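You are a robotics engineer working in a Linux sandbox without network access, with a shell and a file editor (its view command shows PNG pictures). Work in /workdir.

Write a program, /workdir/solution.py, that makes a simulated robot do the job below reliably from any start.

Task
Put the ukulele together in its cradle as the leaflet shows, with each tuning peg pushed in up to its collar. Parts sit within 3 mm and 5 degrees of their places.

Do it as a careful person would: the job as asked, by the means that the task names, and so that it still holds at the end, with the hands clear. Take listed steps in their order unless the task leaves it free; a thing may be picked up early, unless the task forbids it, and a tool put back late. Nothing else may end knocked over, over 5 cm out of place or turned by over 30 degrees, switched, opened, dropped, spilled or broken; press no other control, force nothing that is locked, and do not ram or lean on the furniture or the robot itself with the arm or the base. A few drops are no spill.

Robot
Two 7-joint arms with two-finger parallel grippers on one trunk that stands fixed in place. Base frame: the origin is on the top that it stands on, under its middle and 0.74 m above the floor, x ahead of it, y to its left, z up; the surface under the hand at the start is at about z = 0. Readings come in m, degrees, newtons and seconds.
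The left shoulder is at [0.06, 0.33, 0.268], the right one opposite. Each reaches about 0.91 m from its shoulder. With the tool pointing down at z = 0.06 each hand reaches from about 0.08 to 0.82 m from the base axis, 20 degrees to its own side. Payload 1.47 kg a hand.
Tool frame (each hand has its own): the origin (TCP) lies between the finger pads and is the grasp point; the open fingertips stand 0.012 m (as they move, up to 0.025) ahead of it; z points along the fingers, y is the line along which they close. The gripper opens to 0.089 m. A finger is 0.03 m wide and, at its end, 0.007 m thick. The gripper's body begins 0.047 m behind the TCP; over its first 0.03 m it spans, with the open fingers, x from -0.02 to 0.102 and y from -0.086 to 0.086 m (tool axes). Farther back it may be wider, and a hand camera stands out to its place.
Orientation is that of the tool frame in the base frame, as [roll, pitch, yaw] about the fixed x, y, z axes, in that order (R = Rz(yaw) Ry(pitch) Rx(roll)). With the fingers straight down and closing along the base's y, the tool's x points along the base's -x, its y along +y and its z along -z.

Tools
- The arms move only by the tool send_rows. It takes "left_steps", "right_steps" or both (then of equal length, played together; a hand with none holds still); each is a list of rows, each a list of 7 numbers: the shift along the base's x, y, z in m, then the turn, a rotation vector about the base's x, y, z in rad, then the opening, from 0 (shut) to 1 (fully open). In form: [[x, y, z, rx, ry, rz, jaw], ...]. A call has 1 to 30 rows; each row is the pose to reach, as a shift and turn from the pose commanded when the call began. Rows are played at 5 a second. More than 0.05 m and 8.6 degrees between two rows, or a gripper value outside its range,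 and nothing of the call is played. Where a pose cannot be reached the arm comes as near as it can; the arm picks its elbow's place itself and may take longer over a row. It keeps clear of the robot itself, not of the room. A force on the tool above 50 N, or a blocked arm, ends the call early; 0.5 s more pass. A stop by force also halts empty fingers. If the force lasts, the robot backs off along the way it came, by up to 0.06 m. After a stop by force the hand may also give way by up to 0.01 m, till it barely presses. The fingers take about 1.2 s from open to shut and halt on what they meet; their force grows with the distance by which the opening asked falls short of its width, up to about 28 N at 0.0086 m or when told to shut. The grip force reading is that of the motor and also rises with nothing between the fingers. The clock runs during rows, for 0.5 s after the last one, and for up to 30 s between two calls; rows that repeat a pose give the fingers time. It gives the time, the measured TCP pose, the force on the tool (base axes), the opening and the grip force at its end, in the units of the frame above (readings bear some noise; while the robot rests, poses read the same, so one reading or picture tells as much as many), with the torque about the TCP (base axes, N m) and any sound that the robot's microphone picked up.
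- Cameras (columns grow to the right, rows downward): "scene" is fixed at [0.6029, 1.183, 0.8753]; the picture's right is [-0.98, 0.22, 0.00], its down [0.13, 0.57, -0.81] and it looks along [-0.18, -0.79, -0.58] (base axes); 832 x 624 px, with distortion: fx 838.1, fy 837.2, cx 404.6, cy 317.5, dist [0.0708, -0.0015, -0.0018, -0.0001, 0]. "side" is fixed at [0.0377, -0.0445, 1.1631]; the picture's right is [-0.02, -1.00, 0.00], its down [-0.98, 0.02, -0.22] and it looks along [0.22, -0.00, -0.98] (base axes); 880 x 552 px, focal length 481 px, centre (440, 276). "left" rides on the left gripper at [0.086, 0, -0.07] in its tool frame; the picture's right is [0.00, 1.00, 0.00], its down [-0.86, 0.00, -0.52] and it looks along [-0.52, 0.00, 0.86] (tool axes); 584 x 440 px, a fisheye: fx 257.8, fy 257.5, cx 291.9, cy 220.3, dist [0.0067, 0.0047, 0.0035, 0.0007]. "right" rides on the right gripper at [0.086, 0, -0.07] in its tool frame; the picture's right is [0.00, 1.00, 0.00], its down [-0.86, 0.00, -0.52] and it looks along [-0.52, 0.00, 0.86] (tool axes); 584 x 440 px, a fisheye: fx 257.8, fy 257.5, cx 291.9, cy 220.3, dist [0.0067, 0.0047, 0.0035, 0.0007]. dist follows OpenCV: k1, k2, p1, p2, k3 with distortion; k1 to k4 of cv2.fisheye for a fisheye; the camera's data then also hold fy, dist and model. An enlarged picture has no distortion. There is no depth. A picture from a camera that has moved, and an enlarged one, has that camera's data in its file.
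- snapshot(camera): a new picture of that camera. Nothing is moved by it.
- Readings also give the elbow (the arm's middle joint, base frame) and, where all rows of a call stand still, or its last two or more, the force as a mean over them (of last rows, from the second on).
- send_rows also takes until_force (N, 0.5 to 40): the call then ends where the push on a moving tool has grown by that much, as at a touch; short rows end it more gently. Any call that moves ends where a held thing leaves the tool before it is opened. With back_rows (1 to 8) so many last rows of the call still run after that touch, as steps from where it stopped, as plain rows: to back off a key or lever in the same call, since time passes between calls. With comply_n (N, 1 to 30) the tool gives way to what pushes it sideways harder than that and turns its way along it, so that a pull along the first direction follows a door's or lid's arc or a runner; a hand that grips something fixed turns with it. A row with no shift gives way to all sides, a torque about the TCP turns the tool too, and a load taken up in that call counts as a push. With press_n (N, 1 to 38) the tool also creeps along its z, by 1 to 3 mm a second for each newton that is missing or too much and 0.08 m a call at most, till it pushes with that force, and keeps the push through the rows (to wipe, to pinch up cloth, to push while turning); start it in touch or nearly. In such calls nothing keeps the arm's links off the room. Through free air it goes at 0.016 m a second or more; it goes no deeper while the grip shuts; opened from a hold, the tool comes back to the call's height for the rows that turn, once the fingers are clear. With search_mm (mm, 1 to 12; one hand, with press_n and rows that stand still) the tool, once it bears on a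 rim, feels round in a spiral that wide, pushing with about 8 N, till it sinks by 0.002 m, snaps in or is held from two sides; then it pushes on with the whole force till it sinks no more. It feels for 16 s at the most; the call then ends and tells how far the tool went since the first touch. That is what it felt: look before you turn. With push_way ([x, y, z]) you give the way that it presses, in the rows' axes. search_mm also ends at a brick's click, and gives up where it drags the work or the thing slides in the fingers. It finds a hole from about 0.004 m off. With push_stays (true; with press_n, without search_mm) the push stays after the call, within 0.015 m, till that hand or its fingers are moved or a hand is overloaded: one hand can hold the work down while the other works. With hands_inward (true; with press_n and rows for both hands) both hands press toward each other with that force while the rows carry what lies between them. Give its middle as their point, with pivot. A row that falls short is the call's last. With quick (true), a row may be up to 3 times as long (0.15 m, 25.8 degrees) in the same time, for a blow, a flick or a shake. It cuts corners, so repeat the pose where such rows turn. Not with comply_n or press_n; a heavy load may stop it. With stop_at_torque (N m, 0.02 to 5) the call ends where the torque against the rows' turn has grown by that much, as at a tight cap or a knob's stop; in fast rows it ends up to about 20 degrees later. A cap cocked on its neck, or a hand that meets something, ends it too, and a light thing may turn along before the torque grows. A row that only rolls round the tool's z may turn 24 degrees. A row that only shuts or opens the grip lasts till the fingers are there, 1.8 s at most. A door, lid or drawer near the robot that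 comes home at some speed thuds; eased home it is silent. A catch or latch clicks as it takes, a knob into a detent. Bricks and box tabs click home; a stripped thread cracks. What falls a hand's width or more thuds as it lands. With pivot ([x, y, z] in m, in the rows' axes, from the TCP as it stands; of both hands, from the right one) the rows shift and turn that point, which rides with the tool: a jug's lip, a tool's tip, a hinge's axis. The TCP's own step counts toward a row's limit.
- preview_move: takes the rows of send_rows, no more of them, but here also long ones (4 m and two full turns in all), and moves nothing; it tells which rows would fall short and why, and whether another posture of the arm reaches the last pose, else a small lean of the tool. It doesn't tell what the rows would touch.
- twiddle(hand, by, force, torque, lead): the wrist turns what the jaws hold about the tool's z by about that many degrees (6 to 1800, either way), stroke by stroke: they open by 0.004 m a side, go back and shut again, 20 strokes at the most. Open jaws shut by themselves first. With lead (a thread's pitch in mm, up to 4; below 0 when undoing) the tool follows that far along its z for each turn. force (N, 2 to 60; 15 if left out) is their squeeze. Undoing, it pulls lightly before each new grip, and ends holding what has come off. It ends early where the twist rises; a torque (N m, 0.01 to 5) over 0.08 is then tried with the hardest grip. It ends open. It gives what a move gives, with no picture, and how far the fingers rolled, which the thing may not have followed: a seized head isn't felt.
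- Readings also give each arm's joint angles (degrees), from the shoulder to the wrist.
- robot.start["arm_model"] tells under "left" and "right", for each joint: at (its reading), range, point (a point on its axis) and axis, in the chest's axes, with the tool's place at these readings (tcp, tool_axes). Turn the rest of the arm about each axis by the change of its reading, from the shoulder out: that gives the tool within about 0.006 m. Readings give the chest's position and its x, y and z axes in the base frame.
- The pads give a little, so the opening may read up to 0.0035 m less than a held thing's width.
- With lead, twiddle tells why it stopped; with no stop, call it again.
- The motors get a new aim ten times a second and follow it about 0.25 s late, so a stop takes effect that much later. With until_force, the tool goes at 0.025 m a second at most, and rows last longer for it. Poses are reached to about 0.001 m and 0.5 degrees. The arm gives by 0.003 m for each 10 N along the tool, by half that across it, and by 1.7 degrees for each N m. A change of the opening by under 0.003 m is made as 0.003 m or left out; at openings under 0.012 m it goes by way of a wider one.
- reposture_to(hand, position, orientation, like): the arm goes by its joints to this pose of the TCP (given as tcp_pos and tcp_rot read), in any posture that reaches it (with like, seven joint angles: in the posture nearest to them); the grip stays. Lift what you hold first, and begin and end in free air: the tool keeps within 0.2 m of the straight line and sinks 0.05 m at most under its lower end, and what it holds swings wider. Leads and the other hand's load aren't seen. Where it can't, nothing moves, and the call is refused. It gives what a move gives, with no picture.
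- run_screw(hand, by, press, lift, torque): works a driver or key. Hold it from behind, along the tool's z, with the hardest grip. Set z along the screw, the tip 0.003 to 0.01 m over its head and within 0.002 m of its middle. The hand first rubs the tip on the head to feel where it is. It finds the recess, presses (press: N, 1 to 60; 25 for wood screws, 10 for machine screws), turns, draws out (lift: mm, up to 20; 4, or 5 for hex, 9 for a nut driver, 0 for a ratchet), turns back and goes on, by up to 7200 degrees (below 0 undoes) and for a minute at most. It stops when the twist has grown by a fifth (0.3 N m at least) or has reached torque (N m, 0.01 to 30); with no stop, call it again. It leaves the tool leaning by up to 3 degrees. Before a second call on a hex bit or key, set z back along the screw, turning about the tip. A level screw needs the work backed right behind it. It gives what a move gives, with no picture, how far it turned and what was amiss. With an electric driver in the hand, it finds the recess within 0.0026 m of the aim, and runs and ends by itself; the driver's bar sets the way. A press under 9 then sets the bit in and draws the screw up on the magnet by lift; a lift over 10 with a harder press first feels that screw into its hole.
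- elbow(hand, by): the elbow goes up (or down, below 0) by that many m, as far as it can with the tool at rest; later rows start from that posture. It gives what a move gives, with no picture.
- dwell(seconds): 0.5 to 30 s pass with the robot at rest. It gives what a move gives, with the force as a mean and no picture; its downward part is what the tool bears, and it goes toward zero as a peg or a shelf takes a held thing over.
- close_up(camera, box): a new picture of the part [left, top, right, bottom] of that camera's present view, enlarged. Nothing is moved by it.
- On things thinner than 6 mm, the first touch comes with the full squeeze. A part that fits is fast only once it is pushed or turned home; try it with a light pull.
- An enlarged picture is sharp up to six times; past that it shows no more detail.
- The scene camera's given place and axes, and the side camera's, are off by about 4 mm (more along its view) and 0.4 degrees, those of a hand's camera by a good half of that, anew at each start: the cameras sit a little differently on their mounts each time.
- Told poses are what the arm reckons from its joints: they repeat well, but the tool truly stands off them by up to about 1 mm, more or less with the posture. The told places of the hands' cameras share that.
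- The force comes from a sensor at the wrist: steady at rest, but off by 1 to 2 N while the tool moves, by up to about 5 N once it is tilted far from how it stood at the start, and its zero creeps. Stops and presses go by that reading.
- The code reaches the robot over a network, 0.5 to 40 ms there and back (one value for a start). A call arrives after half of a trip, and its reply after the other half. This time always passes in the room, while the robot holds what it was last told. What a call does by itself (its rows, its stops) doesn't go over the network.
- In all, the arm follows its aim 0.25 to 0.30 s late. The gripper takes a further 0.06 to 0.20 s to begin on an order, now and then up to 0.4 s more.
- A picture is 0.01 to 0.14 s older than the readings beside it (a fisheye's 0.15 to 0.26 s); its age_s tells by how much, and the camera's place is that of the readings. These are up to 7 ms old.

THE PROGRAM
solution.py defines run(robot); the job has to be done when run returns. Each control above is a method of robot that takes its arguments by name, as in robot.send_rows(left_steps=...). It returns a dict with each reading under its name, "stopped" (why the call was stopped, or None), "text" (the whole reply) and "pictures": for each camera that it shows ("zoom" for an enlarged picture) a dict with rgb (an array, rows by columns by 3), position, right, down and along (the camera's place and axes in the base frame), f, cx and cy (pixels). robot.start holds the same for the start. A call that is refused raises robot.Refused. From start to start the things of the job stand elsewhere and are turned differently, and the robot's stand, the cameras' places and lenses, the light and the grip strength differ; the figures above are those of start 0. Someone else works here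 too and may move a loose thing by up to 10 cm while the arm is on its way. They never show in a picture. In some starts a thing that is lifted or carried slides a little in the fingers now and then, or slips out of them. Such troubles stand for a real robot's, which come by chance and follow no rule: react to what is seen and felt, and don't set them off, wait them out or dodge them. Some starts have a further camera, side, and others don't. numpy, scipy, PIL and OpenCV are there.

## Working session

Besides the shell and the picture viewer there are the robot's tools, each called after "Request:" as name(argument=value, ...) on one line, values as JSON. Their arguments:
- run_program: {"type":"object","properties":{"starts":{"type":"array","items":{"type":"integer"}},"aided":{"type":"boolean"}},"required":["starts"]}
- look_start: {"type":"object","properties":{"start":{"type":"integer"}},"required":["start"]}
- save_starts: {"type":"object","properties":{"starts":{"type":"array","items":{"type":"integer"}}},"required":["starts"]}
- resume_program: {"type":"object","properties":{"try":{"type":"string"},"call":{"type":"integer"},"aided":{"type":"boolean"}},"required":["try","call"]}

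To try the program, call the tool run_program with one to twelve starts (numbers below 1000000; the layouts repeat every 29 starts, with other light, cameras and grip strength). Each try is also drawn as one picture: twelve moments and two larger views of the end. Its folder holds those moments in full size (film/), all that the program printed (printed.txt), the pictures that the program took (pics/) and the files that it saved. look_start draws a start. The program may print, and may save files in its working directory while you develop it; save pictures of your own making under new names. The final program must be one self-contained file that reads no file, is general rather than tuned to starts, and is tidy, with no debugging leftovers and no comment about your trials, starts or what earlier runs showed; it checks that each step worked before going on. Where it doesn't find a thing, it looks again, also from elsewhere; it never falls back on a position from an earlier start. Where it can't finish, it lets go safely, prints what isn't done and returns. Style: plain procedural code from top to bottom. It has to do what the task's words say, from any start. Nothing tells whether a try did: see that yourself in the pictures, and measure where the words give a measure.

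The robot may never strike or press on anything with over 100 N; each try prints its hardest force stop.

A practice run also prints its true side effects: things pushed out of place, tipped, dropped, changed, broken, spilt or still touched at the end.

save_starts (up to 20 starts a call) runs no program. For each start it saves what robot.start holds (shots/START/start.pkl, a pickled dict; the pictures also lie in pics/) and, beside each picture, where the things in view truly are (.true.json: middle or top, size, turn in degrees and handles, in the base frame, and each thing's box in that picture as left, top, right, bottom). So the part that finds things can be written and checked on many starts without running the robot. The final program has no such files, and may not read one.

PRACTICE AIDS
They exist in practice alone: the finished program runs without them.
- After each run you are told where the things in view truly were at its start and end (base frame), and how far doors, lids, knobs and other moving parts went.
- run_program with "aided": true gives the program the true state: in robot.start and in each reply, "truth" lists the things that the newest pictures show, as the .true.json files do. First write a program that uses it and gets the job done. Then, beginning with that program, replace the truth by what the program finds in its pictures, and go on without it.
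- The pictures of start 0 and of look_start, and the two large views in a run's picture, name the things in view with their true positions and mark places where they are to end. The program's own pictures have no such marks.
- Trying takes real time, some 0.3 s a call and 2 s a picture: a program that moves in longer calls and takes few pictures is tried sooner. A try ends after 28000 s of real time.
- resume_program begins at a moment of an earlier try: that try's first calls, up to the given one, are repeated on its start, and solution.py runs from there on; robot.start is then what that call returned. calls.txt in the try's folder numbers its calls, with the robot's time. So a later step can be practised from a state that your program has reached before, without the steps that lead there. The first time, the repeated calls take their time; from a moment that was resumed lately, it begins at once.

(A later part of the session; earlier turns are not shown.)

View /workdir/tmp/a.png

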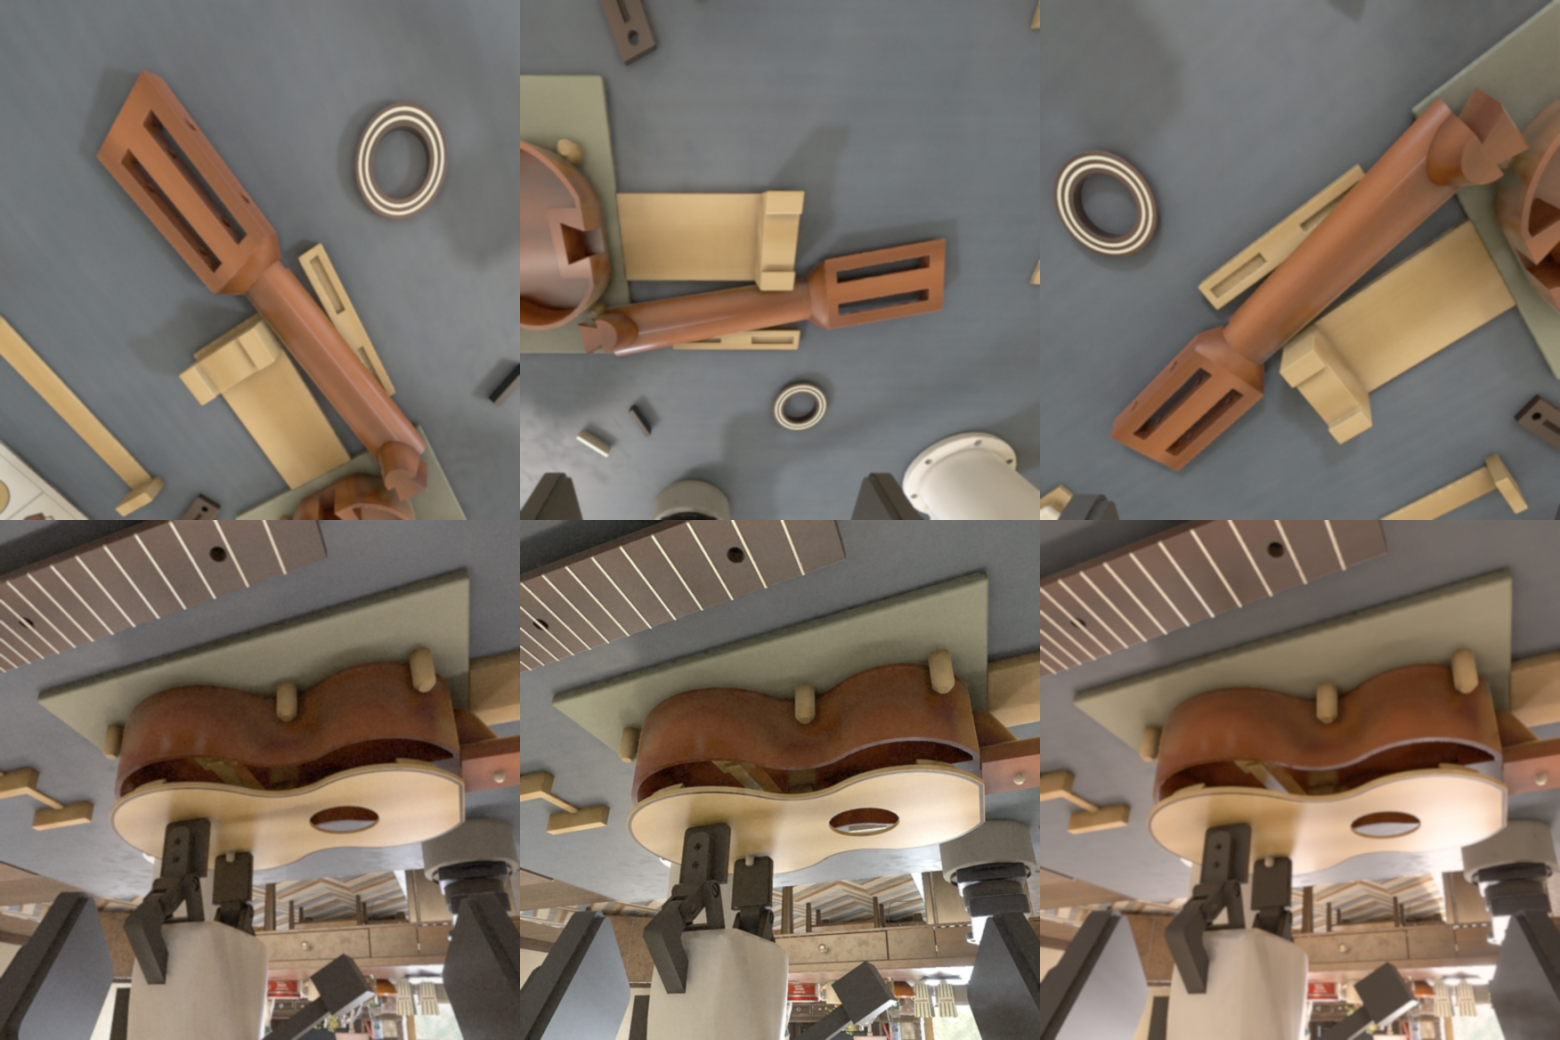

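```bash
cd /workdir; wc -l src/*.py; cat src/a_base.py src/b_shape.py src/c_parts.py src/c_parts2.py
```

```text
   102 src/a_base.py
    80 src/b_shape.py
   128 src/c_parts.py
    52 src/c_parts2.py
   184 src/d_fit.py
   149 src/d_look.py
    67 src/e_arm.py
   132 src/f_room.py
   200 src/g_move.py
   170 src/h_survey.py
   238 src/i_plan.py
   231 src/j_pick.py
   366 src/k_fit.py
   187 src/m_run.py
  2286 total
"""Assemble the ukulele kit in its cradle, in the order of the leaflet.

Parts are found in hand-camera pictures and located by fitting their edges.
Each one is gripped, measured again in the fingers together with its seat,
fed in under force control and checked afterwards.
Poses are 4x4 matrices in metres; the shapes of the parts are given in mm.
"""
import contextlib
import functools
import itertools
from types import SimpleNamespace as Record

import cv2
import numpy as np
from numpy.linalg import inv
from scipy.interpolate import CubicSpline
from scipy.linalg import block_diag
from scipy.optimize import least_squares
from scipy.sparse.csgraph import shortest_path
from scipy.spatial import ConvexHull, KDTree
from scipy.spatial.distance import cdist
from scipy.spatial.transform import Rotation

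MM = 0.001
DEG = np.pi / 180
UP = np.array([0.0, 0.0, 1.0])
HANDS = ("left", "right")
PLANES = {"x": (1, 2), "y": (2, 0), "z": (0, 1)}


# ---------------------------------------------------------------- poses

def shift(x=0.0, y=0.0, z=0.0):
    pose = np.eye(4)
    pose[:3, 3] = x, y, z
    return pose


def shift_mm(x=0.0, y=0.0, z=0.0):
    return shift(x * MM, y * MM, z * MM)


def turn(axis, degrees):
    pose = np.eye(4)
    i, j = PLANES[axis]
    pose[i, i] = pose[j, j] = np.cos(degrees * DEG)
    pose[j, i] = np.sin(degrees * DEG)
    pose[i, j] = -pose[j, i]
    return pose


def apply(pose, points):
    return np.asarray(points, float) @ pose[:3, :3].T + pose[:3, 3]


def norm(vectors):
    return np.linalg.norm(vectors, axis=-1)


def unit(vectors):
    return np.asarray(vectors, float) / (norm(vectors)[..., None] + 1e-12)


def nudged(pose, step):
    """The pose after a shift and a turn about its own origin, in base axes."""
    new = pose.copy()
    new[:3, :3] = Rotation.from_rotvec(step[3:]).as_matrix() @ pose[:3, :3]
    new[:3, 3] += step[:3]
    return new


def step_between(start, end):
    """The shift and rotation vector that nudge start to end."""
    spin = Rotation.from_matrix(end[:3, :3] @ start[:3, :3].T).as_rotvec()
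    return np.concatenate([end[:3, 3] - start[:3, 3], spin])


def gap(start, end):
    """Distance in mm and angle in degrees between two poses."""
    step = step_between(start, end)
    return norm(step[:3]) / MM, norm(step[3:]) / DEG


def by_cost(options):
    """Options, each with its cost in front, from the cheapest to the dearest."""
    return sorted(options, key=lambda option: option[0])


def cheapest(options):
    return by_cost(options)[0]


def beyond(values, band):
    """By how much the values lie outside a band round zero."""
    return values - np.clip(values, -band, band)


def spread(mm, degrees):
    """Standard deviations of a pose; each argument is one number or three."""
    return np.concatenate([np.ones(3) * mm * MM, np.ones(3) * degrees * DEG])


# ---------------------------------------------------------------- shapes

def solid(points, drawn=True):
    """A convex piece: its edges (ends and face normals), its face planes and points on its skin."""
    points = np.array(points, float) * MM
    hull = ConvexHull(points)
    edges, skin = [], [points]
    for face, neighbours in enumerate(hull.neighbors):
        triangle = points[hull.simplices[face]]
        count = int(np.ptp(triangle, axis=0).max() / (2 * MM)) + 1
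        i, j = np.triu_indices(count + 1)
        skin.append(np.c_[i, j - i, count - j] @ triangle / count)
        for corner, other in enumerate(neighbours):
            first, second = hull.equations[[face, other], :3]
            if drawn and other > face and first @ second < 0.9995:
                edges.append([*np.delete(triangle, corner, axis=0), first, second, 0])
    return Record(edges=edges, solids=[np.unique(hull.equations.round(7), axis=0)], skin=skin)


def line(points, normal=UP, closed=True, light=0):
    """Edges in a face, as of a marking or a hole; light is 1 if their left side is the lighter, -1 if the right."""
    points = np.array(points, float) * MM
    pairs = list(zip(points, np.roll(points, -1, axis=0)))[:None if closed else -1]
    return Record(edges=[[a, b, normal, normal, light] for a, b in pairs], solids=[], skin=[points])


def corners(xs, ys, zs):
    return list(itertools.product(xs, ys, zs))


def block(xs, ys, zs, drawn=True):
    return solid(corners(xs, ys, zs), drawn)


def both(half, middle=0.0):
    return middle - half, middle + half


def at_height(points, z):
    return [(x, y, z) for x, y in points]


def rectangle(xs, ys, z):
    return at_height([(xs[0], ys[0]), (xs[1], ys[0]), (xs[1], ys[1]), (xs[0], ys[1])], z)


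def circle(radius, centre, axis=2, sides=24):
    angles = np.arange(sides) * 2 * np.pi / sides
    flat = np.c_[radius * np.cos(angles), radius * np.sin(angles), np.zeros(sides)]
    return list(np.roll(flat, axis + 1, axis=1) + centre)


def turned(profile, centre=(0, 0, 0), axis=2, sides=20, drawn=True):
    """A convex piece as from a lathe; the profile lists (radius, place along the axis)."""
    rims = [circle(radius, centre + along * np.eye(3)[axis], axis, sides) for radius, along in profile]
    return solid(np.vstack(rims), drawn)


def thinned(points, spacing):
    return points[np.unique(np.round(points / spacing).astype(int), axis=0, return_index=True)[1]]


def model_of(pieces, spacing=1.0):
    """Join pieces into a model: points along all edges, the solids that hide them, and a skin of points."""
    samples = []
    for a, b, first, second, light in (edge for piece in pieces for edge in piece.edges):
        count = max(1, int(norm(b - a) / (spacing * MM)))
        traits = [unit(b - a), first, second, light * np.cross(first, unit(b - a))]
        samples += [[a + share * (b - a), *traits] for share in (np.arange(count) + 0.5) / count]
    point, way, first, second, lighter = np.array(samples, float).reshape(-1, 5, 3).transpose(1, 0, 2)
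    bend = np.sum(first * second, axis=1)
    skin = np.vstack([points for piece in pieces for points in piece.skin])
    box = np.c_[np.vstack([np.eye(3), -np.eye(3)]), np.r_[-skin.max(axis=0), skin.min(axis=0)]]
    rarity = np.sum(np.abs(way @ way[::3].T) > 0.9, axis=1, initial=1) ** -0.6
    return Record(point=point, way=way, weight=rarity * len(rarity) / (rarity.sum() + 1e-9), first=first, second=second, lighter=lighter,
                  smooth=(bend > 0.8) & (bend < 0.9999), box=box, hull=skin[ConvexHull(skin).vertices],
                  solids=[planes for piece in pieces for planes in piece.solids],
                  skin=np.vstack([thinned(skin, 2.5 * MM), thinned(point, 1.5 * MM)]))


# ---------------------------------------------------------------- the kit
# In each model x is the long axis and z = 0 the top face (for a peg, its axis).

HALF_OUTLINE = np.array([
    (-119.5, 0.0), (-116.3, 23.9), (-105.6, 47.8), (-89.4, 65.8), (-69.8, 76.9), (-48.0, 80.9),
    (-25.7, 76.9), (-9.2, 68.2), (1.1, 59.4), (12.4, 51.5), (25.0, 48.9), (38.0, 50.9),
    (52.1, 57.6), (69.0, 60.8), (86.1, 58.3), (102.7, 49.4), (114.2, 37.5), (120.0, 27.1)])


def outline(inset=0.0, count=200):
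    """The outline of body and soundboard, clockwise from one end of the flat front to the other."""
    knots = np.vstack([HALF_OUTLINE[:0:-1] * [1, -1], HALF_OUTLINE])
    lengths = np.r_[0, np.cumsum(norm(np.diff(knots, axis=0)))]
    curve, along = CubicSpline(lengths, knots), np.linspace(0, lengths[-1], count)
    points = curve(along) + inset * unit(curve(along, 1))[:, ::-1] * [1, -1]
    return np.minimum(points, [120 - inset, np.inf])


def pin(x, y, height):
    return turned([(3.1, 0), (3.1, height - 1.9), (1.7, height)], (x, y, 0), sides=16)


def body_model(*extras):
    mortise = [(120, 26), (120, 8.03), (104.1, 13.42), (104.1, -13.42), (120, -8.03), (120, -26)]
    neck_block = [(115, 22), (96.1, 22), (96.1, -22), (115, -22)]
    pocket = np.array([(-30.7, 72), (-30.7, 53.8), (-25.06, 53.8), (-25.06, 64.3),
                       (-14.33, 64.3), (-14.33, 53.8), (-8.7, 53.8), (-8.7, 61)])
    rim = outline(), outline(3.54)[2:-2], mortise, neck_block
    pieces = [line(at_height(points, 0), closed=False) for points in rim]
    pieces += [line(at_height(pocket * [1, side], -3), closed=False) for side in both(1)]
    pieces += [block((-30.7, -8.7), (54 * side, 68 * side), (-49, -3), False) for side in both(1)]
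    pieces += [line(corners([120], [y], (-30, 0)), (1, 0, 0), False) for y in both(8.03)]
    pieces.append(block((96.1, 119.9), both(22), (-49, 0), False))
    wall = np.stack([outline(0.2, 33), outline(3.5, 33)], axis=1)
    for stretch in np.concatenate([wall[:-1], wall[1:]], axis=1):
        pieces.append(solid(at_height(stretch, 0) + at_height(stretch, -52), False))
    return model_of([*pieces, *extras], 2)


def cradle_model():
    """The cradle, in the frame of the body that it holds."""
    pieces = [block((-139.5, 132), both(100), (-60, -52)), block((132, 270), both(32), (-60, -52)),
              block((243, 268), both(31.5), (-53, -22))]
    return model_of(pieces + [block((243, 268), (19 * side, 32 * side), (-53, -4)) for side in both(1)], 2)


def board_model():
    pieces = [line(at_height(outline(inset), 0), light=light) for inset, light in ((0.83, 1), (2.87, -1))]
    pieces += [line(circle(23, (45.16, 0, 0), sides=72), light=-1)] + [pin(-51.65, y, 8.4) for y in both(28)]
    edge = outline(0, 33)[16:]
    for pair in zip(edge[:-1], edge[1:]):
        strip = np.vstack([pair, np.multiply(pair, [1, -1])])
        pieces.append(solid(at_height(strip, 0) + at_height(strip, -3.3) + at_height(strip * 0.95, -10), False))
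    return model_of(pieces, 2)


def neck_model():
    pieces = [solid(corners([0], both(7.76), (-39.3, -3.4)) + corners([-16], both(13.1), (-39.3, -3.4))),
              solid(corners([0], both(22), (-9.4, 0)) + corners([172.3], both(18), (-9.4, 0)), False),
              solid(corners([179.1], both(17.8), (-16.2, 0)) + corners([191.4], both(28.05), (-24.5, -6.3)), False),
              line([(0, -22, 0), (172.3, -18, 0), (172.3, 18, 0), (0, 22, 0)]),
              line([(191.4, -28.05, -6.3), (179.1, -17.8, 0), (179.1, 17.8, 0), (191.4, 28.05, -6.3)], closed=False),
              block((191.4, 289), both(28.05), (-24.5, -6.3)), pin(20.64, 0, 5.8), pin(128.35, 0, 5.8),
              solid(corners((0, 179), both(17.5), [-9]) + corners((0, 179), both(9), [-22]), False),
              block((0.2, 22), both(14), (-43, -9), False)]
    for side in both(1):
        pieces.append(line(rectangle((200, 277), (8.1 * side, 17.9 * side), -6.3)))
        pieces += [line(circle(3.9, (x, 28.05 * side, -14.5), axis=1), (0, side, 0)) for x in (216.4, 261.2)]
    return model_of(pieces, 1.5)


def fretboard_model():
    pieces = [solid(corners([-101.2], both(22.76), (-5.4, 0)) + corners([101], both(17.94), (-5.4, 0)))]
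    pieces += [line(circle(3.5, (x, 0, 0)), light=-1) for x in (-50.67, 57.64)]
    for fret, side in itertools.product(range(1, 15), both(1)):
        x = 101.06 - 345.26 * (1 - 2 ** (-fret / 12)) + 0.84 * side
        pieces.append(line(corners([x], both(18.7 - 0.022 * x), [0.6]), closed=False, light=side))
    return model_of(pieces, 2)


def ring_model():
    pieces = [turned([(28.8, -4), (28.8, 0)], sides=72), turned([(20.5, -12), (22.5, -10), (22.5, -4)], drawn=False),
              line(circle(18.2, (0, 0, -12), sides=72), -UP)]
    inlay = (18.2, 0), (21.0, -1), (22.45, 1), (25.0, -1), (26.45, 1)
    return model_of(pieces + [line(circle(radius, (0, 0, 0), sides=72), light=light) for radius, light in inlay], 2)


def bridge_model():
    pieces = [block(both(35.9), both(11.8), (-9, 0)), line(rectangle(both(20), both(2.3), 0), light=-1)]
    return model_of(pieces + [line(circle(3.5, (x, 0, 0)), light=-1) for x in both(28)])


def bar_model(length, width):
    """A bar with a lead-in round its foot."""
    foot = corners(both(length / 2 - 1.1), both(width / 2 - 1.1), [-16])
    return model_of([solid(corners(both(length / 2), both(width / 2), (-14.1, 0)) + foot)])


def peg_model():
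    button = []
    for a, b in itertools.product(np.linspace(0, np.pi / 2, 4), repeat=2):
        x, y, z = 4.06 * (np.array([np.cos(a) * np.cos(b), np.sin(a) * np.cos(b), np.sin(b)]) - 1)
        button += corners(both(9.53 + x, -18.5), both(10.56 + y), both(4.55 + z))
    profiles = [(3.96, -10), (3.96, -4)], [(3.96, -5), (5.7, -3.06), (5.7, 0)], [(3.48, -1), (3.48, 24.5), (1.67, 26.5)]
    return model_of([solid(button)] + [turned(profile, axis=0) for profile in profiles], 0.7)


def rack_model():
    pieces = [block(both(70), both(45), (-4.5, 0))]
    for x, y in itertools.product(both(40), both(28)):
        pieces += [block(both(4.9, x - 18.8), both(4.9, y), (-2, 10.7)),
                   block(both(5.9, x + 14.2), both(7, y), (-2, 11.6))]
        pieces += [block(both(5.9, x + 14.2), both(1.85, y + cheek), (-2, 17.3)) for cheek in both(6.05)]
    return model_of(pieces, 1.5)


def holder_model():
    slots = [line(rectangle(xs, both(half), 0), light=-1) for xs, half in (((-56, -15), 2.7), ((16, 55), 3.6))]
    return model_of([block(both(59.5), both(9), (-12, 0))] + slots, 1.5)


def leaflet_model():
    """The leaflet's sloping face; it leans back toward y from its foot on the x axis."""
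    face = [(-210, 153, 265), (-210, 0, 0), (210, 0, 0), (210, 153, 265)]
    return model_of([line(face, unit([0, -265, 153]), closed=False),
                     solid(face + corners(both(210), [193], [0]), False)], 4)


# Colours as (middle, width) of log red/green, log green/blue and log brightness, against the table's.
MAHOGANY = (0.52, 0.38, 0.1), (0.17, 0.2, 0.6)
ROSEWOOD = (0.21, 0.18, -0.3), (0.1, 0.12, 0.7)
SPRUCE = (0.26, 0.5, 0.6), (0.1, 0.18, 0.4)
WHITE = (0.1, 0.17, 0.95), (0.1, 0.13, 0.35)
BLACK = (0.04, 0.04, -1.0), (0.12, 0.14, 0.4)
SHEEN = (0.06, 0.06, -0.15), (0.1, 0.12, 0.6)
TABLE = (0.0, 0.0, -0.1), (0.07, 0.08, 0.6)

ONE_WAY = [np.eye(4)]
TWO_WAYS = [np.eye(4), turn("z", 180)]


def lying(height, roll=0):
    return shift_mm(z=height) @ turn("x", roll)


def kind_of(model, colours, patch, lies, twins=ONE_WAY, topple=0):
    """A kind of thing: its colours and where they show, how it may lie, the turns that leave it the same,
    and how far it rolls when it topples."""
    middle = (model.skin.min(axis=0) + model.skin.max(axis=0)) / 2
    twins = [shift(*middle) @ twin @ shift(*-middle) for twin in twins]
    return Record(model=model, colours=colours, patch=np.array(patch, float) * MM, lies=lies, twins=twins,
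                  topple=topple, middle=middle, hull=model.hull, size=np.ptp(model.skin, axis=0).max())


def bar_kind(length, width, colours):
    patch = corners(np.linspace(-0.42, 0.42, 9) * length, [0], [-8])
    return kind_of(bar_model(length, width), colours, patch, [lying(16), lying(width / 2, 90)], TWO_WAYS, 90)


KINDS = {
    "leaflet": kind_of(leaflet_model(), [WHITE], corners(range(-200, 201, 10), [8], [14]), [lying(0)]),
    "body": kind_of(body_model(), [MAHOGANY], at_height(outline(22, 40), 0), [lying(60)]),
    "soundboard": kind_of(board_model(), [SPRUCE], at_height(outline(14, 40), 0), [lying(20)]),
    "neck": kind_of(neck_model(), [MAHOGANY], corners(range(5, 285, 10), [0], [0]), [lying(48)]),
    "fretboard": kind_of(fretboard_model(), [ROSEWOOD], corners(range(-95, 96, 7), both(10), [0]), [lying(14)]),
    "rack": kind_of(rack_model(), [SPRUCE], corners(range(-60, 61, 12), (-41, 0, 41), [0]), [lying(4.5)]),
    "holder": kind_of(holder_model(), [SPRUCE], corners(range(-55, 56, 10), both(6), [0]), [lying(12)], TWO_WAYS),
    "rosette": kind_of(ring_model(), [ROSEWOOD], circle(23.7, (0, 0, 0)), [lying(12)],
                       [turn("z", angle) for angle in range(0, 360, 15)], 180),
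    "bridge": kind_of(bridge_model(), [ROSEWOOD], corners(range(-30, 31, 6), both(7.5), [0]), [lying(9)], TWO_WAYS),
    "brace": bar_kind(128, 10, [SPRUCE]),
    "peg": kind_of(peg_model(), [WHITE], corners((-23, -18, -14), (-5, 0, 5), [0]), [lying(17), lying(7)],
                   [np.eye(4), turn("x", 180)]),
    "saddle": bar_kind(39, 4, [WHITE]),
    "string guide": bar_kind(36, 6, [BLACK, SHEEN]),
}
CRADLE = cradle_model()
BODY_ON_PLATE = body_model(line(rectangle((-139.5, 132), both(99.8), -53.1)))
```

```bash
cd /workdir; cat src/d_fit.py src/d_look.py
```

```text
# ---------------------------------------------------------------- fitting edges

def pixels(view, points):
    """Where base-frame points lie in an undistorted picture."""
    local = apply(inv(view.pose), points)
    return view.f * local[..., :2] / np.maximum(local[..., 2:], 1e-4) + view.centre


def in_picture(view, spots, margin=2):
    size = np.array(view.image.shape[1::-1])
    return np.all((spots > margin) & (spots < size - 1 - margin), axis=-1)


def colours_at(image, spots):
    spots = spots.astype(np.float32)
    return cv2.remap(image, spots[..., 0], spots[..., 1], cv2.INTER_LINEAR, borderMode=cv2.BORDER_REPLICATE)


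def pierces(planes, eye, points):
    """Which lines from the points to the eye pass through a convex solid."""
    height = points @ planes[:, :3].T + planes[:, 3] + 0.05 * MM
    slope = (eye - points) @ planes[:, :3].T
    crossing = -height / np.where(slope == 0, 1e-12, slope)
    enters = np.where(slope < 0, crossing, 0).max(axis=1, initial=0)
    return enters < np.where(slope >= 0, crossing, 1).min(axis=1, initial=1)


def hidden_by(screens, eye, points):
    """Which of the points are hidden from the eye by the screens, each a model with its pose."""
    hidden = np.zeros(len(points), bool)
    for model, pose in screens:
        own_eye, own_points = apply(inv(pose), eye), apply(inv(pose), points)
        near = np.flatnonzero(pierces(model.box, own_eye, own_points))
        for planes in model.solids if len(near) else []:
            if np.max(planes[:, :3] @ own_eye + planes[:, 3]) > 0:
                hidden[near] |= pierces(planes, own_eye, own_points[near])
    return hidden


def visible_edges(model, pose, view, screens=()):
    """Indices of the model's edge points that the view should show."""
    eye = view.pose[:3, 3]
    sight = unit(apply(inv(pose), eye) - model.point)
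    first, second = np.sum(sight * model.first, axis=1), np.sum(sight * model.second, axis=1)
    shown = np.where(model.smooth, first * second < 0, np.maximum(first, second) > 0.03)
    shown &= np.abs(np.sum(sight * model.way, axis=1)) < 0.97
    points = apply(pose, model.point)
    index = np.flatnonzero(shown & in_picture(view, pixels(view, points), 4))
    return index[~hidden_by([(model, pose), *view.screens, *screens], eye, points[index])]


def find_edges(model, pose, view, index, reach):
    """Search across the model's edges, up to reach metres to either side.

    Gives the edge points, the direction in which each was searched, how far that
    way the picture's edge lies, how clear it is (0 to 1) and the size of a pixel.
    """
    points = apply(pose, model.point[index])
    ways = model.way[index] @ pose[:3, :3].T
    across = unit(np.cross(ways, points - view.pose[:3, 3]))
    spots = pixels(view, points)
    tangent = unit(pixels(view, points + ways * 1e-4) - spots)
    normal = tangent[:, ::-1] * [1, -1]
    pixel = 1e-4 / (np.sum((pixels(view, points + across * 1e-4) - spots) * normal, axis=1) + 1e-9)
    span = max(reach / np.median(np.abs(pixel)), 2.5)
    stride = max(0.7, span / 24)
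    steps = np.arange(-int(span / stride) - 2, int(span / stride) + 3) * stride
    lanes = spots[:, None] + steps[None, :, None] * normal[:, None]
    profile = sum(colours_at(view.image, lanes + side * tangent[:, None]) for side in (-2, -1, 0, 1, 2)) / 5
    change = profile[:, 2:] - profile[:, :-2]
    lighter = np.sum((model.lighter[index] @ pose[:3, :3].T) * across, axis=1) * pixel
    contrast = norm(change) * (lighter[:, None] * change.sum(axis=2) >= 0)
    before, peak, after = contrast[:, :-2], contrast[:, 1:-1], contrast[:, 2:]
    clarity = np.where((peak >= before) & (peak > after), peak ** 2 / (peak ** 2 + view.grain ** 2), 0)
    merit = clarity * peak ** 0.25 * np.exp(-1.5 * (steps[2:-2] / span) ** 2)
    best = np.arange(len(index)), merit.argmax(axis=1)
    curve = np.minimum(before[best] - 2 * peak[best] + after[best], -1e-6)
    fine = np.clip(0.5 * (before[best] - after[best]) / curve, -1, 1)
    return points, across, (steps[2:-2][best[1]] + fine * stride) * pixel, clarity[best], np.abs(pixel)


def edge_equations(model, pose, view, index, reach, *centres):
    """Weighted linear equations for nudges about some centres that lay the model on the picture's edges."""
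    points, across, offset, clarity, pixel = find_edges(model, pose, view, index, reach)
    scale = np.maximum(0.3 * reach, 0.6 * pixel)
    weight = clarity / np.sqrt(1 + (offset / scale) ** 4) / (2 * scale)
    return np.hstack([np.c_[across, np.cross(points - centre, across)] for centre in centres]) * weight[:, None], offset * weight


def edge_score(model, pose, views, screens=()):
    """The share of the model's visible edges that the pictures confirm; edges of a rare direction count more."""
    confirmed, expected = 0.0, 0.0
    for view in views:
        index = visible_edges(model, pose, view, screens)
        if len(index):
            _, _, offset, clarity, pixel = find_edges(model, pose, view, index, 0.5 * MM)
            confirmed += model.weight[index] @ (clarity * np.exp(-(offset / np.maximum(0.4 * MM, 1.1 * pixel)) ** 2))
            expected += model.weight[index].sum()
    return confirmed / max(expected, 40)


def altered(record, **changes):
    return Record(**{**vars(record), **changes})


def guess_of(model, pose, doubt, frame=None):
    """A pose to be refined. doubt is its spread along and about the axes of a frame, by default at its middle."""
    frame = shift(*apply(pose, model.point.mean(axis=0))) if frame is None else frame
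    return Record(model=model, pose=pose, doubt=doubt, frame=frame, anchor=inv(pose) @ frame, score=0.0)


def fit(guesses, views, screens=(), reach=1.5):
    """The guesses, refined together on the pictures' edges, each with its edge score.

    The views of a second arm may be a little off as a whole; that error is fitted too.
    """
    error = guess_of(None, np.eye(4), spread(1, 0.15), guesses[-1].frame)
    guesses = [altered(guess) for guess in guesses]
    unknowns, pairs = [*guesses, error], list(itertools.product(guesses, views))
    centres = [each.frame[:3, 3] for each in unknowns]
    belief = block_diag(*[np.kron(np.eye(2), each.frame[:3, :3].T) / each.doubt[:, None] for each in unknowns])

    def corrected(view):
        return view if view.arm is views[0].arm else altered(view, pose=error.pose @ view.pose)

    def hiding(guess):
        return [*screens, *[(other.model, other.pose) for other in guesses if other is not guess]]

    for radius in np.geomspace(reach, 0.35, 2 + int(np.log2(reach / 0.35) * 1.5)) * MM:
        shown = [visible_edges(guess.model, guess.pose, corrected(view), hiding(guess)) for guess, view in pairs]
        for _ in range(3):
            system = [(belief, belief @ np.concatenate([step_between(each.pose @ each.anchor, each.frame) for each in unknowns]))]
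            for (guess, view), index in zip(pairs, shown):
                if len(index):
                    rows, sides = edge_equations(guess.model, guess.pose, corrected(view), index, radius, *centres)
                    moved = [1.0 * (each is guess) for each in guesses] + [-1.0 * (view.arm is not views[0].arm)]
                    system.append((rows * np.repeat(moved, 6), sides))
            rows, sides = (np.concatenate(column) for column in zip(*system))
            for each, step in zip(unknowns, np.linalg.lstsq(rows, sides, rcond=None)[0].reshape(-1, 6)):
                each.pose = nudged(each.pose @ each.anchor, step) @ inv(each.anchor)
    for guess in guesses:
        guess.score = edge_score(guess.model, guess.pose, map(corrected, views), hiding(guess))
    return guesses


def edge_field(colours):
    """For each pixel a complex number: twice the angle of the colour gradient, and its clarity from 0 to 1."""
    down, right = np.gradient(np.log(colours + 4), axis=(0, 1))
    doubled = (right + 1j * down) ** 2
    return doubled.sum(axis=2) / (np.abs(doubled).sum(axis=2) + 0.03 ** 2)


def rough_fit(guess, views, screens=(), rounds=12):
    """The guess, moved by a random search to where its edges run along the pictures', with its score."""
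    chance, model, probes = np.random.default_rng(0), guess.model, []
    for view in views:
        index = visible_edges(model, guess.pose, view, screens)
        if len(index) > 20:
            running = np.cumsum(model.weight[index])
            index = index[np.searchsorted(running, np.linspace(0, running[-1], 80))]
        shrink = max(1, round(0.7 * MM * view.f / norm((guess.frame - view.pose)[:3, 3])))
        if shrink not in view.fields:
            small = cv2.GaussianBlur(view.image, (0, 0), shrink - 0.6)[::shrink, ::shrink]
            view.fields[shrink] = edge_field(small) * view.open[::shrink, ::shrink]
        points = np.vstack([model.point[index], model.point[index] + 1e-4 * model.way[index]])
        probes.append((view, shrink, apply(inv(guess.anchor), points)))
    steps = np.zeros((10, 6))
    for reach in np.geomspace(1.2, 0.2, rounds):
        jumps = chance.normal(size=(140, 6)) * (chance.random((140, 6)) < 0.5) * chance.uniform(0.3, 1, (140, 1))
        steps = np.vstack([steps, np.repeat(steps, 14, axis=0) + reach * jumps])
        shifts, turns = np.split(steps * guess.doubt, 2, axis=1)
        turns, scores = Rotation.from_rotvec(turns).as_matrix(), np.zeros(len(steps))
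        for view, shrink, points in probes:
            moved = apply(guess.frame, points @ turns.transpose(0, 2, 1) + shifts[:, None])
            spots, ahead = np.split(pixels(view, moved) / shrink, 2, axis=1)
            tangent, field = (ahead - spots) @ [1, 1j] + 1e-12, view.fields[shrink]
            columns, rows = np.clip(spots + 0.5, 0, np.array(field.shape[::-1]) - 1).astype(int).transpose(2, 0, 1)
            scores -= (field[rows, columns] * tangent.conj() / tangent).real.sum(axis=1)
        scores = scores / max(60, sum(len(probe[2]) / 2 for probe in probes)) - 0.005 * norm(steps) ** 2
        steps = steps[np.argsort(-scores)[:10]]
    pose = guess.frame @ nudged(np.eye(4), steps[0] * guess.doubt) @ inv(guess.anchor)
    return altered(guess, pose=pose, score=scores.max())


# ---------------------------------------------------------------- finding things

def tint(colours):
    red, green, blue = np.moveaxis(np.log(colours + 4), -1, 0)
    return np.stack([red - green, green - blue, (red + green + blue) / 3], axis=-1)


def table_tint(image):
    tints = tint(image[::4, ::4]).reshape(-1, 3)
    return np.median(tints[(np.abs(tints[:, 0] + tints[:, 1]) < 0.3) & (tints[:, 2] < 5.1)], axis=0)


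def likeness(view, colours, colour):
    middle, width = np.float32(colour)
    return np.exp(-0.5 * np.sum(((tint(colours) - view.table - middle) / width) ** 2, axis=-1))


def laid_flat(view, height, cell):
    """The picture as it falls on a level plane: the grid's corner, its colours, and which cells it shows."""
    eye, (rows, columns) = view.pose[:3, 3], view.image.shape[:2]
    lens = np.array([[view.f, 0, view.centre[0]], [0, view.f, view.centre[1]], [0, 0, 1]]) @ view.pose[:3, :3].T
    rays = np.array(corners((0, columns), (0, rows), [1])) @ np.linalg.inv(lens).T
    ends = eye[:2] + (eye[2] - height) * np.clip(rays[:, :2] / np.maximum(-rays[:, 2:], 0.01), -0.9, 0.9)
    corner, size = ends.min(axis=0), (np.ptp(ends, axis=0) / cell + 9).astype(int).tolist()
    plane = lens @ np.c_[np.eye(3)[:, :2] * cell, [*corner, height] - eye]
    image = cv2.GaussianBlur(view.image, (0, 0), max(0.3, 0.6 * cell * view.f / (eye[2] - height)))
    flags = cv2.INTER_LINEAR | cv2.WARP_INVERSE_MAP
    seen = cv2.warpPerspective(view.open, plane, size, flags=flags)
    return corner, cv2.warpPerspective(image, plane, size, flags=flags, borderMode=cv2.BORDER_REPLICATE), seen


def plan_of(kind, lie):
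    """A thing's plan view in complex numbers: its height, edge points with their weights, and its coloured patch.

    Beyond the thing's ends the weights are reversed, since its long edges must stop there.
    """
    model = kind.model
    first, second = model.first @ lie[2, :3], model.second @ lie[2, :3]
    edge, way = apply(lie, model.point), model.way @ lie[:3, :3].T
    shown = np.where(model.smooth, first * second < 1e-6, np.maximum(first, second) > 0.1) & (np.abs(way[:, 2]) < 0.7)
    height = np.median(edge[shown, 2])
    shown &= np.abs(edge[:, 2] - height) < 8 * MM
    edge, way, patch = edge[shown, :2] @ [1, 1j], way[shown, :2] @ [1, 1j], apply(lie, kind.patch)[:, :2] @ [1, 1j]
    running = np.cumsum(np.sum(np.abs((way[:, None] / way).real) > 0.9, axis=1) ** -0.6)
    chosen = np.searchsorted(running, np.linspace(0, running[-1], 48, endpoint=False))
    lengthwise = chosen[np.abs(way[chosen].real) > 0.95][::2]
    beyond = [end + 1j * edge[lengthwise].imag for end in (edge.real.min() - 6 * MM, edge.real.max() + 6 * MM)]
    weights = np.r_[-way[chosen] ** 2, np.full(2 * len(lengthwise), 0.7)] / len(chosen)
    return height, np.concatenate([edge[chosen], *beyond]), weights, patch


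def sightings(kind, lie, view):
    """Likely poses of a thing that lies so, from the match of its plan view with one picture, as (merit, pose)."""
    height, edge, weights, patch = plan_of(kind, lie)
    cell, anchor = np.clip(kind.size / 90, 1.3 * MM, 3 * MM), patch[len(patch) // 2]
    corner, colours, seen = laid_flat(view, height, cell)
    border = int((1.3 * kind.size + 6 * MM) / cell)
    field = np.pad(seen * edge_field(colours), border)
    alike = np.pad(np.max([likeness(view, colours, colour) for colour in kind.colours], axis=0), border)
    promise = (alike * np.minimum(cv2.blur(np.abs(field), (border // 5, border // 5)), 0.4)).ravel()
    seeds = np.flatnonzero(promise > 0.1)
    best, angle = np.zeros(alike.size, np.float32), np.zeros(alike.size)
    upright = sum((lie @ twin @ inv(lie))[2, 2] > 0.9 for twin in kind.twins)
    for yaw in np.arange(0, 360 / upright, np.clip(cell / kind.size * 200, 2, 7.5)):
        spin = np.exp(1j * yaw * DEG)
        steps = [np.round((places - anchor) * spin / cell) for places in (patch[::2], edge)]
        inside, rim = [(step.imag * alike.shape[1] + step.real).astype(int) for step in steps]
        stencil = np.conj(weights * spin ** 2).astype(np.complex64)
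        tried = seeds[(field.take(seeds[:, None] + rim[::5]) @ stencil[::5]).real > 0.04]
        merit = (field.take(tried[:, None] + rim) @ stencil).real + 0.5 * alike.take(tried[:, None] + inside).mean(axis=1)
        better = merit > best[tried]
        best[tried[better]], angle[tried[better]] = merit[better], yaw
    peaks = np.flatnonzero((best == cv2.dilate(best.reshape(alike.shape), np.ones((7, 7))).ravel()) & (best > 0.55))
    places = corner + cell * (np.c_[peaks % alike.shape[1], peaks // alike.shape[1]] - border)
    return [(best[peak], shift(*place) @ turn("z", angle[peak]) @ shift(-anchor.real, -anchor.imag) @ lie)
            for peak, place in zip(peaks, places)]


def views_of(point, views, screens):
    """The views that show a point, the closest first."""
    showing = [view for view in views if in_picture(view, pixels(view, point), 12)
               and not hidden_by([*view.screens, *screens], view.pose[:3, 3], point[None])[0]]
    return sorted(showing, key=lambda view: norm(point - view.pose[:3, 3]) / view.f)


def colour_score(kind, pose, views):
    """How well each of the thing's colours shows in the view that suits it best."""
    patches = [(view, colours_at(view.image, pixels(view, apply(pose, kind.patch))[None])) for view in views]
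    return np.prod([max(likeness(view, patch, colour).mean() for view, patch in patches) for colour in kind.colours])


def unexplained(view, screens):
    """The view with the edges of known things struck out."""
    rest = view.open.copy()
    for model, pose in screens:
        index = visible_edges(model, pose, view, [screen for screen in screens if screen[1] is not pose])
        columns, rows = np.round(pixels(view, apply(pose, model.point[index]))).astype(int).T
        rest[rows, columns] = 0
    return altered(view, open=cv2.erode(rest, np.ones((5, 5))), fields={})


def search(kind, views, screens, floors=(0,), tries=60):
    """The places where the pictures may show a thing of this kind, best first, as (score, pose)."""
    views = [unexplained(view, screens) for view in views]
    seen = [(merit, pose, view) for view in views for lie in kind.lies for floor in floors
            for merit, pose in sightings(kind, shift_mm(z=floor) @ lie, view)]
    checked, found = [], []
    for _, pose, view in sorted(seen, key=lambda entry: -entry[0]):
        patch = apply(pose, kind.patch)
        top = np.r_[patch.mean(axis=0)[:2], patch[:, 2].max() + 3 * MM]
        if len(checked) == tries or any(np.abs(patch - other).max() < 3 * MM for other in checked):
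            continue
        if views_of(top, [view], screens):
            checked.append(patch)
            near = views_of(top, views, screens)
            guess = rough_fit(guess_of(kind.model, pose, spread((3, 3, 5), (8, 8, 3))), near[:4], screens, rounds=8)
            pose, score = guess.pose, guess.score
            sunk = max(0, -apply(pose, kind.hull)[:, 2].min() / MM - 3)
            found.append((score * (min(len(near), 3) / 3 * colour_score(kind, pose, near)) ** 0.25 - 0.03 * sunk, pose))
    distinct = []
    for score, pose in sorted(found, key=lambda entry: -entry[0]):
        if all(norm(apply(pose, kind.middle) - apply(other, kind.middle)) > 18 * MM for _, other in distinct):
            distinct.append((score, pose))
    return distinct


def calibrate(model, expected, views):
    """The correction of a hand camera's mount, and the pose of the model, on which its views agree."""
    unknown, sights = np.zeros(12), []

    def seen_from(view, unknown):
        return view.pose @ inv(view.told @ nudged(np.eye(4), unknown[:6])) @ nudged(expected, unknown[6:])

    def misfit(unknown):
        errors = np.concatenate([rows @ step_between(pose, seen_from(view, unknown)) for view, pose, rows in sights])
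        return np.r_[errors / (1 + errors ** 2) ** 0.3, unknown / np.r_[spread(3, 0.3), spread((9, 9, 0.5), (0.1, 0.1, 3))]]

    for doubt in spread(4, (1, 1, 1.5)), spread(2, 0.5):
        sights.clear()
        for view in views:
            guess = guess_of(model, seen_from(view, unknown), doubt)
            fits = [fit([start], [view])[0] for start in (guess, rough_fit(guess, [view], rounds=25))]
            pose = max(fits, key=lambda each: each.score).pose
            rows = edge_equations(model, pose, view, visible_edges(model, pose, view), 0.5 * MM, pose[:3, 3])[0]
            sights.append((view, pose, rows * edge_score(model, pose, [view]) ** 4))
        unknown = least_squares(misfit, unknown, x_scale=1e-3).x
    return nudged(np.eye(4), unknown[:6]), nudged(expected, unknown[6:])
```

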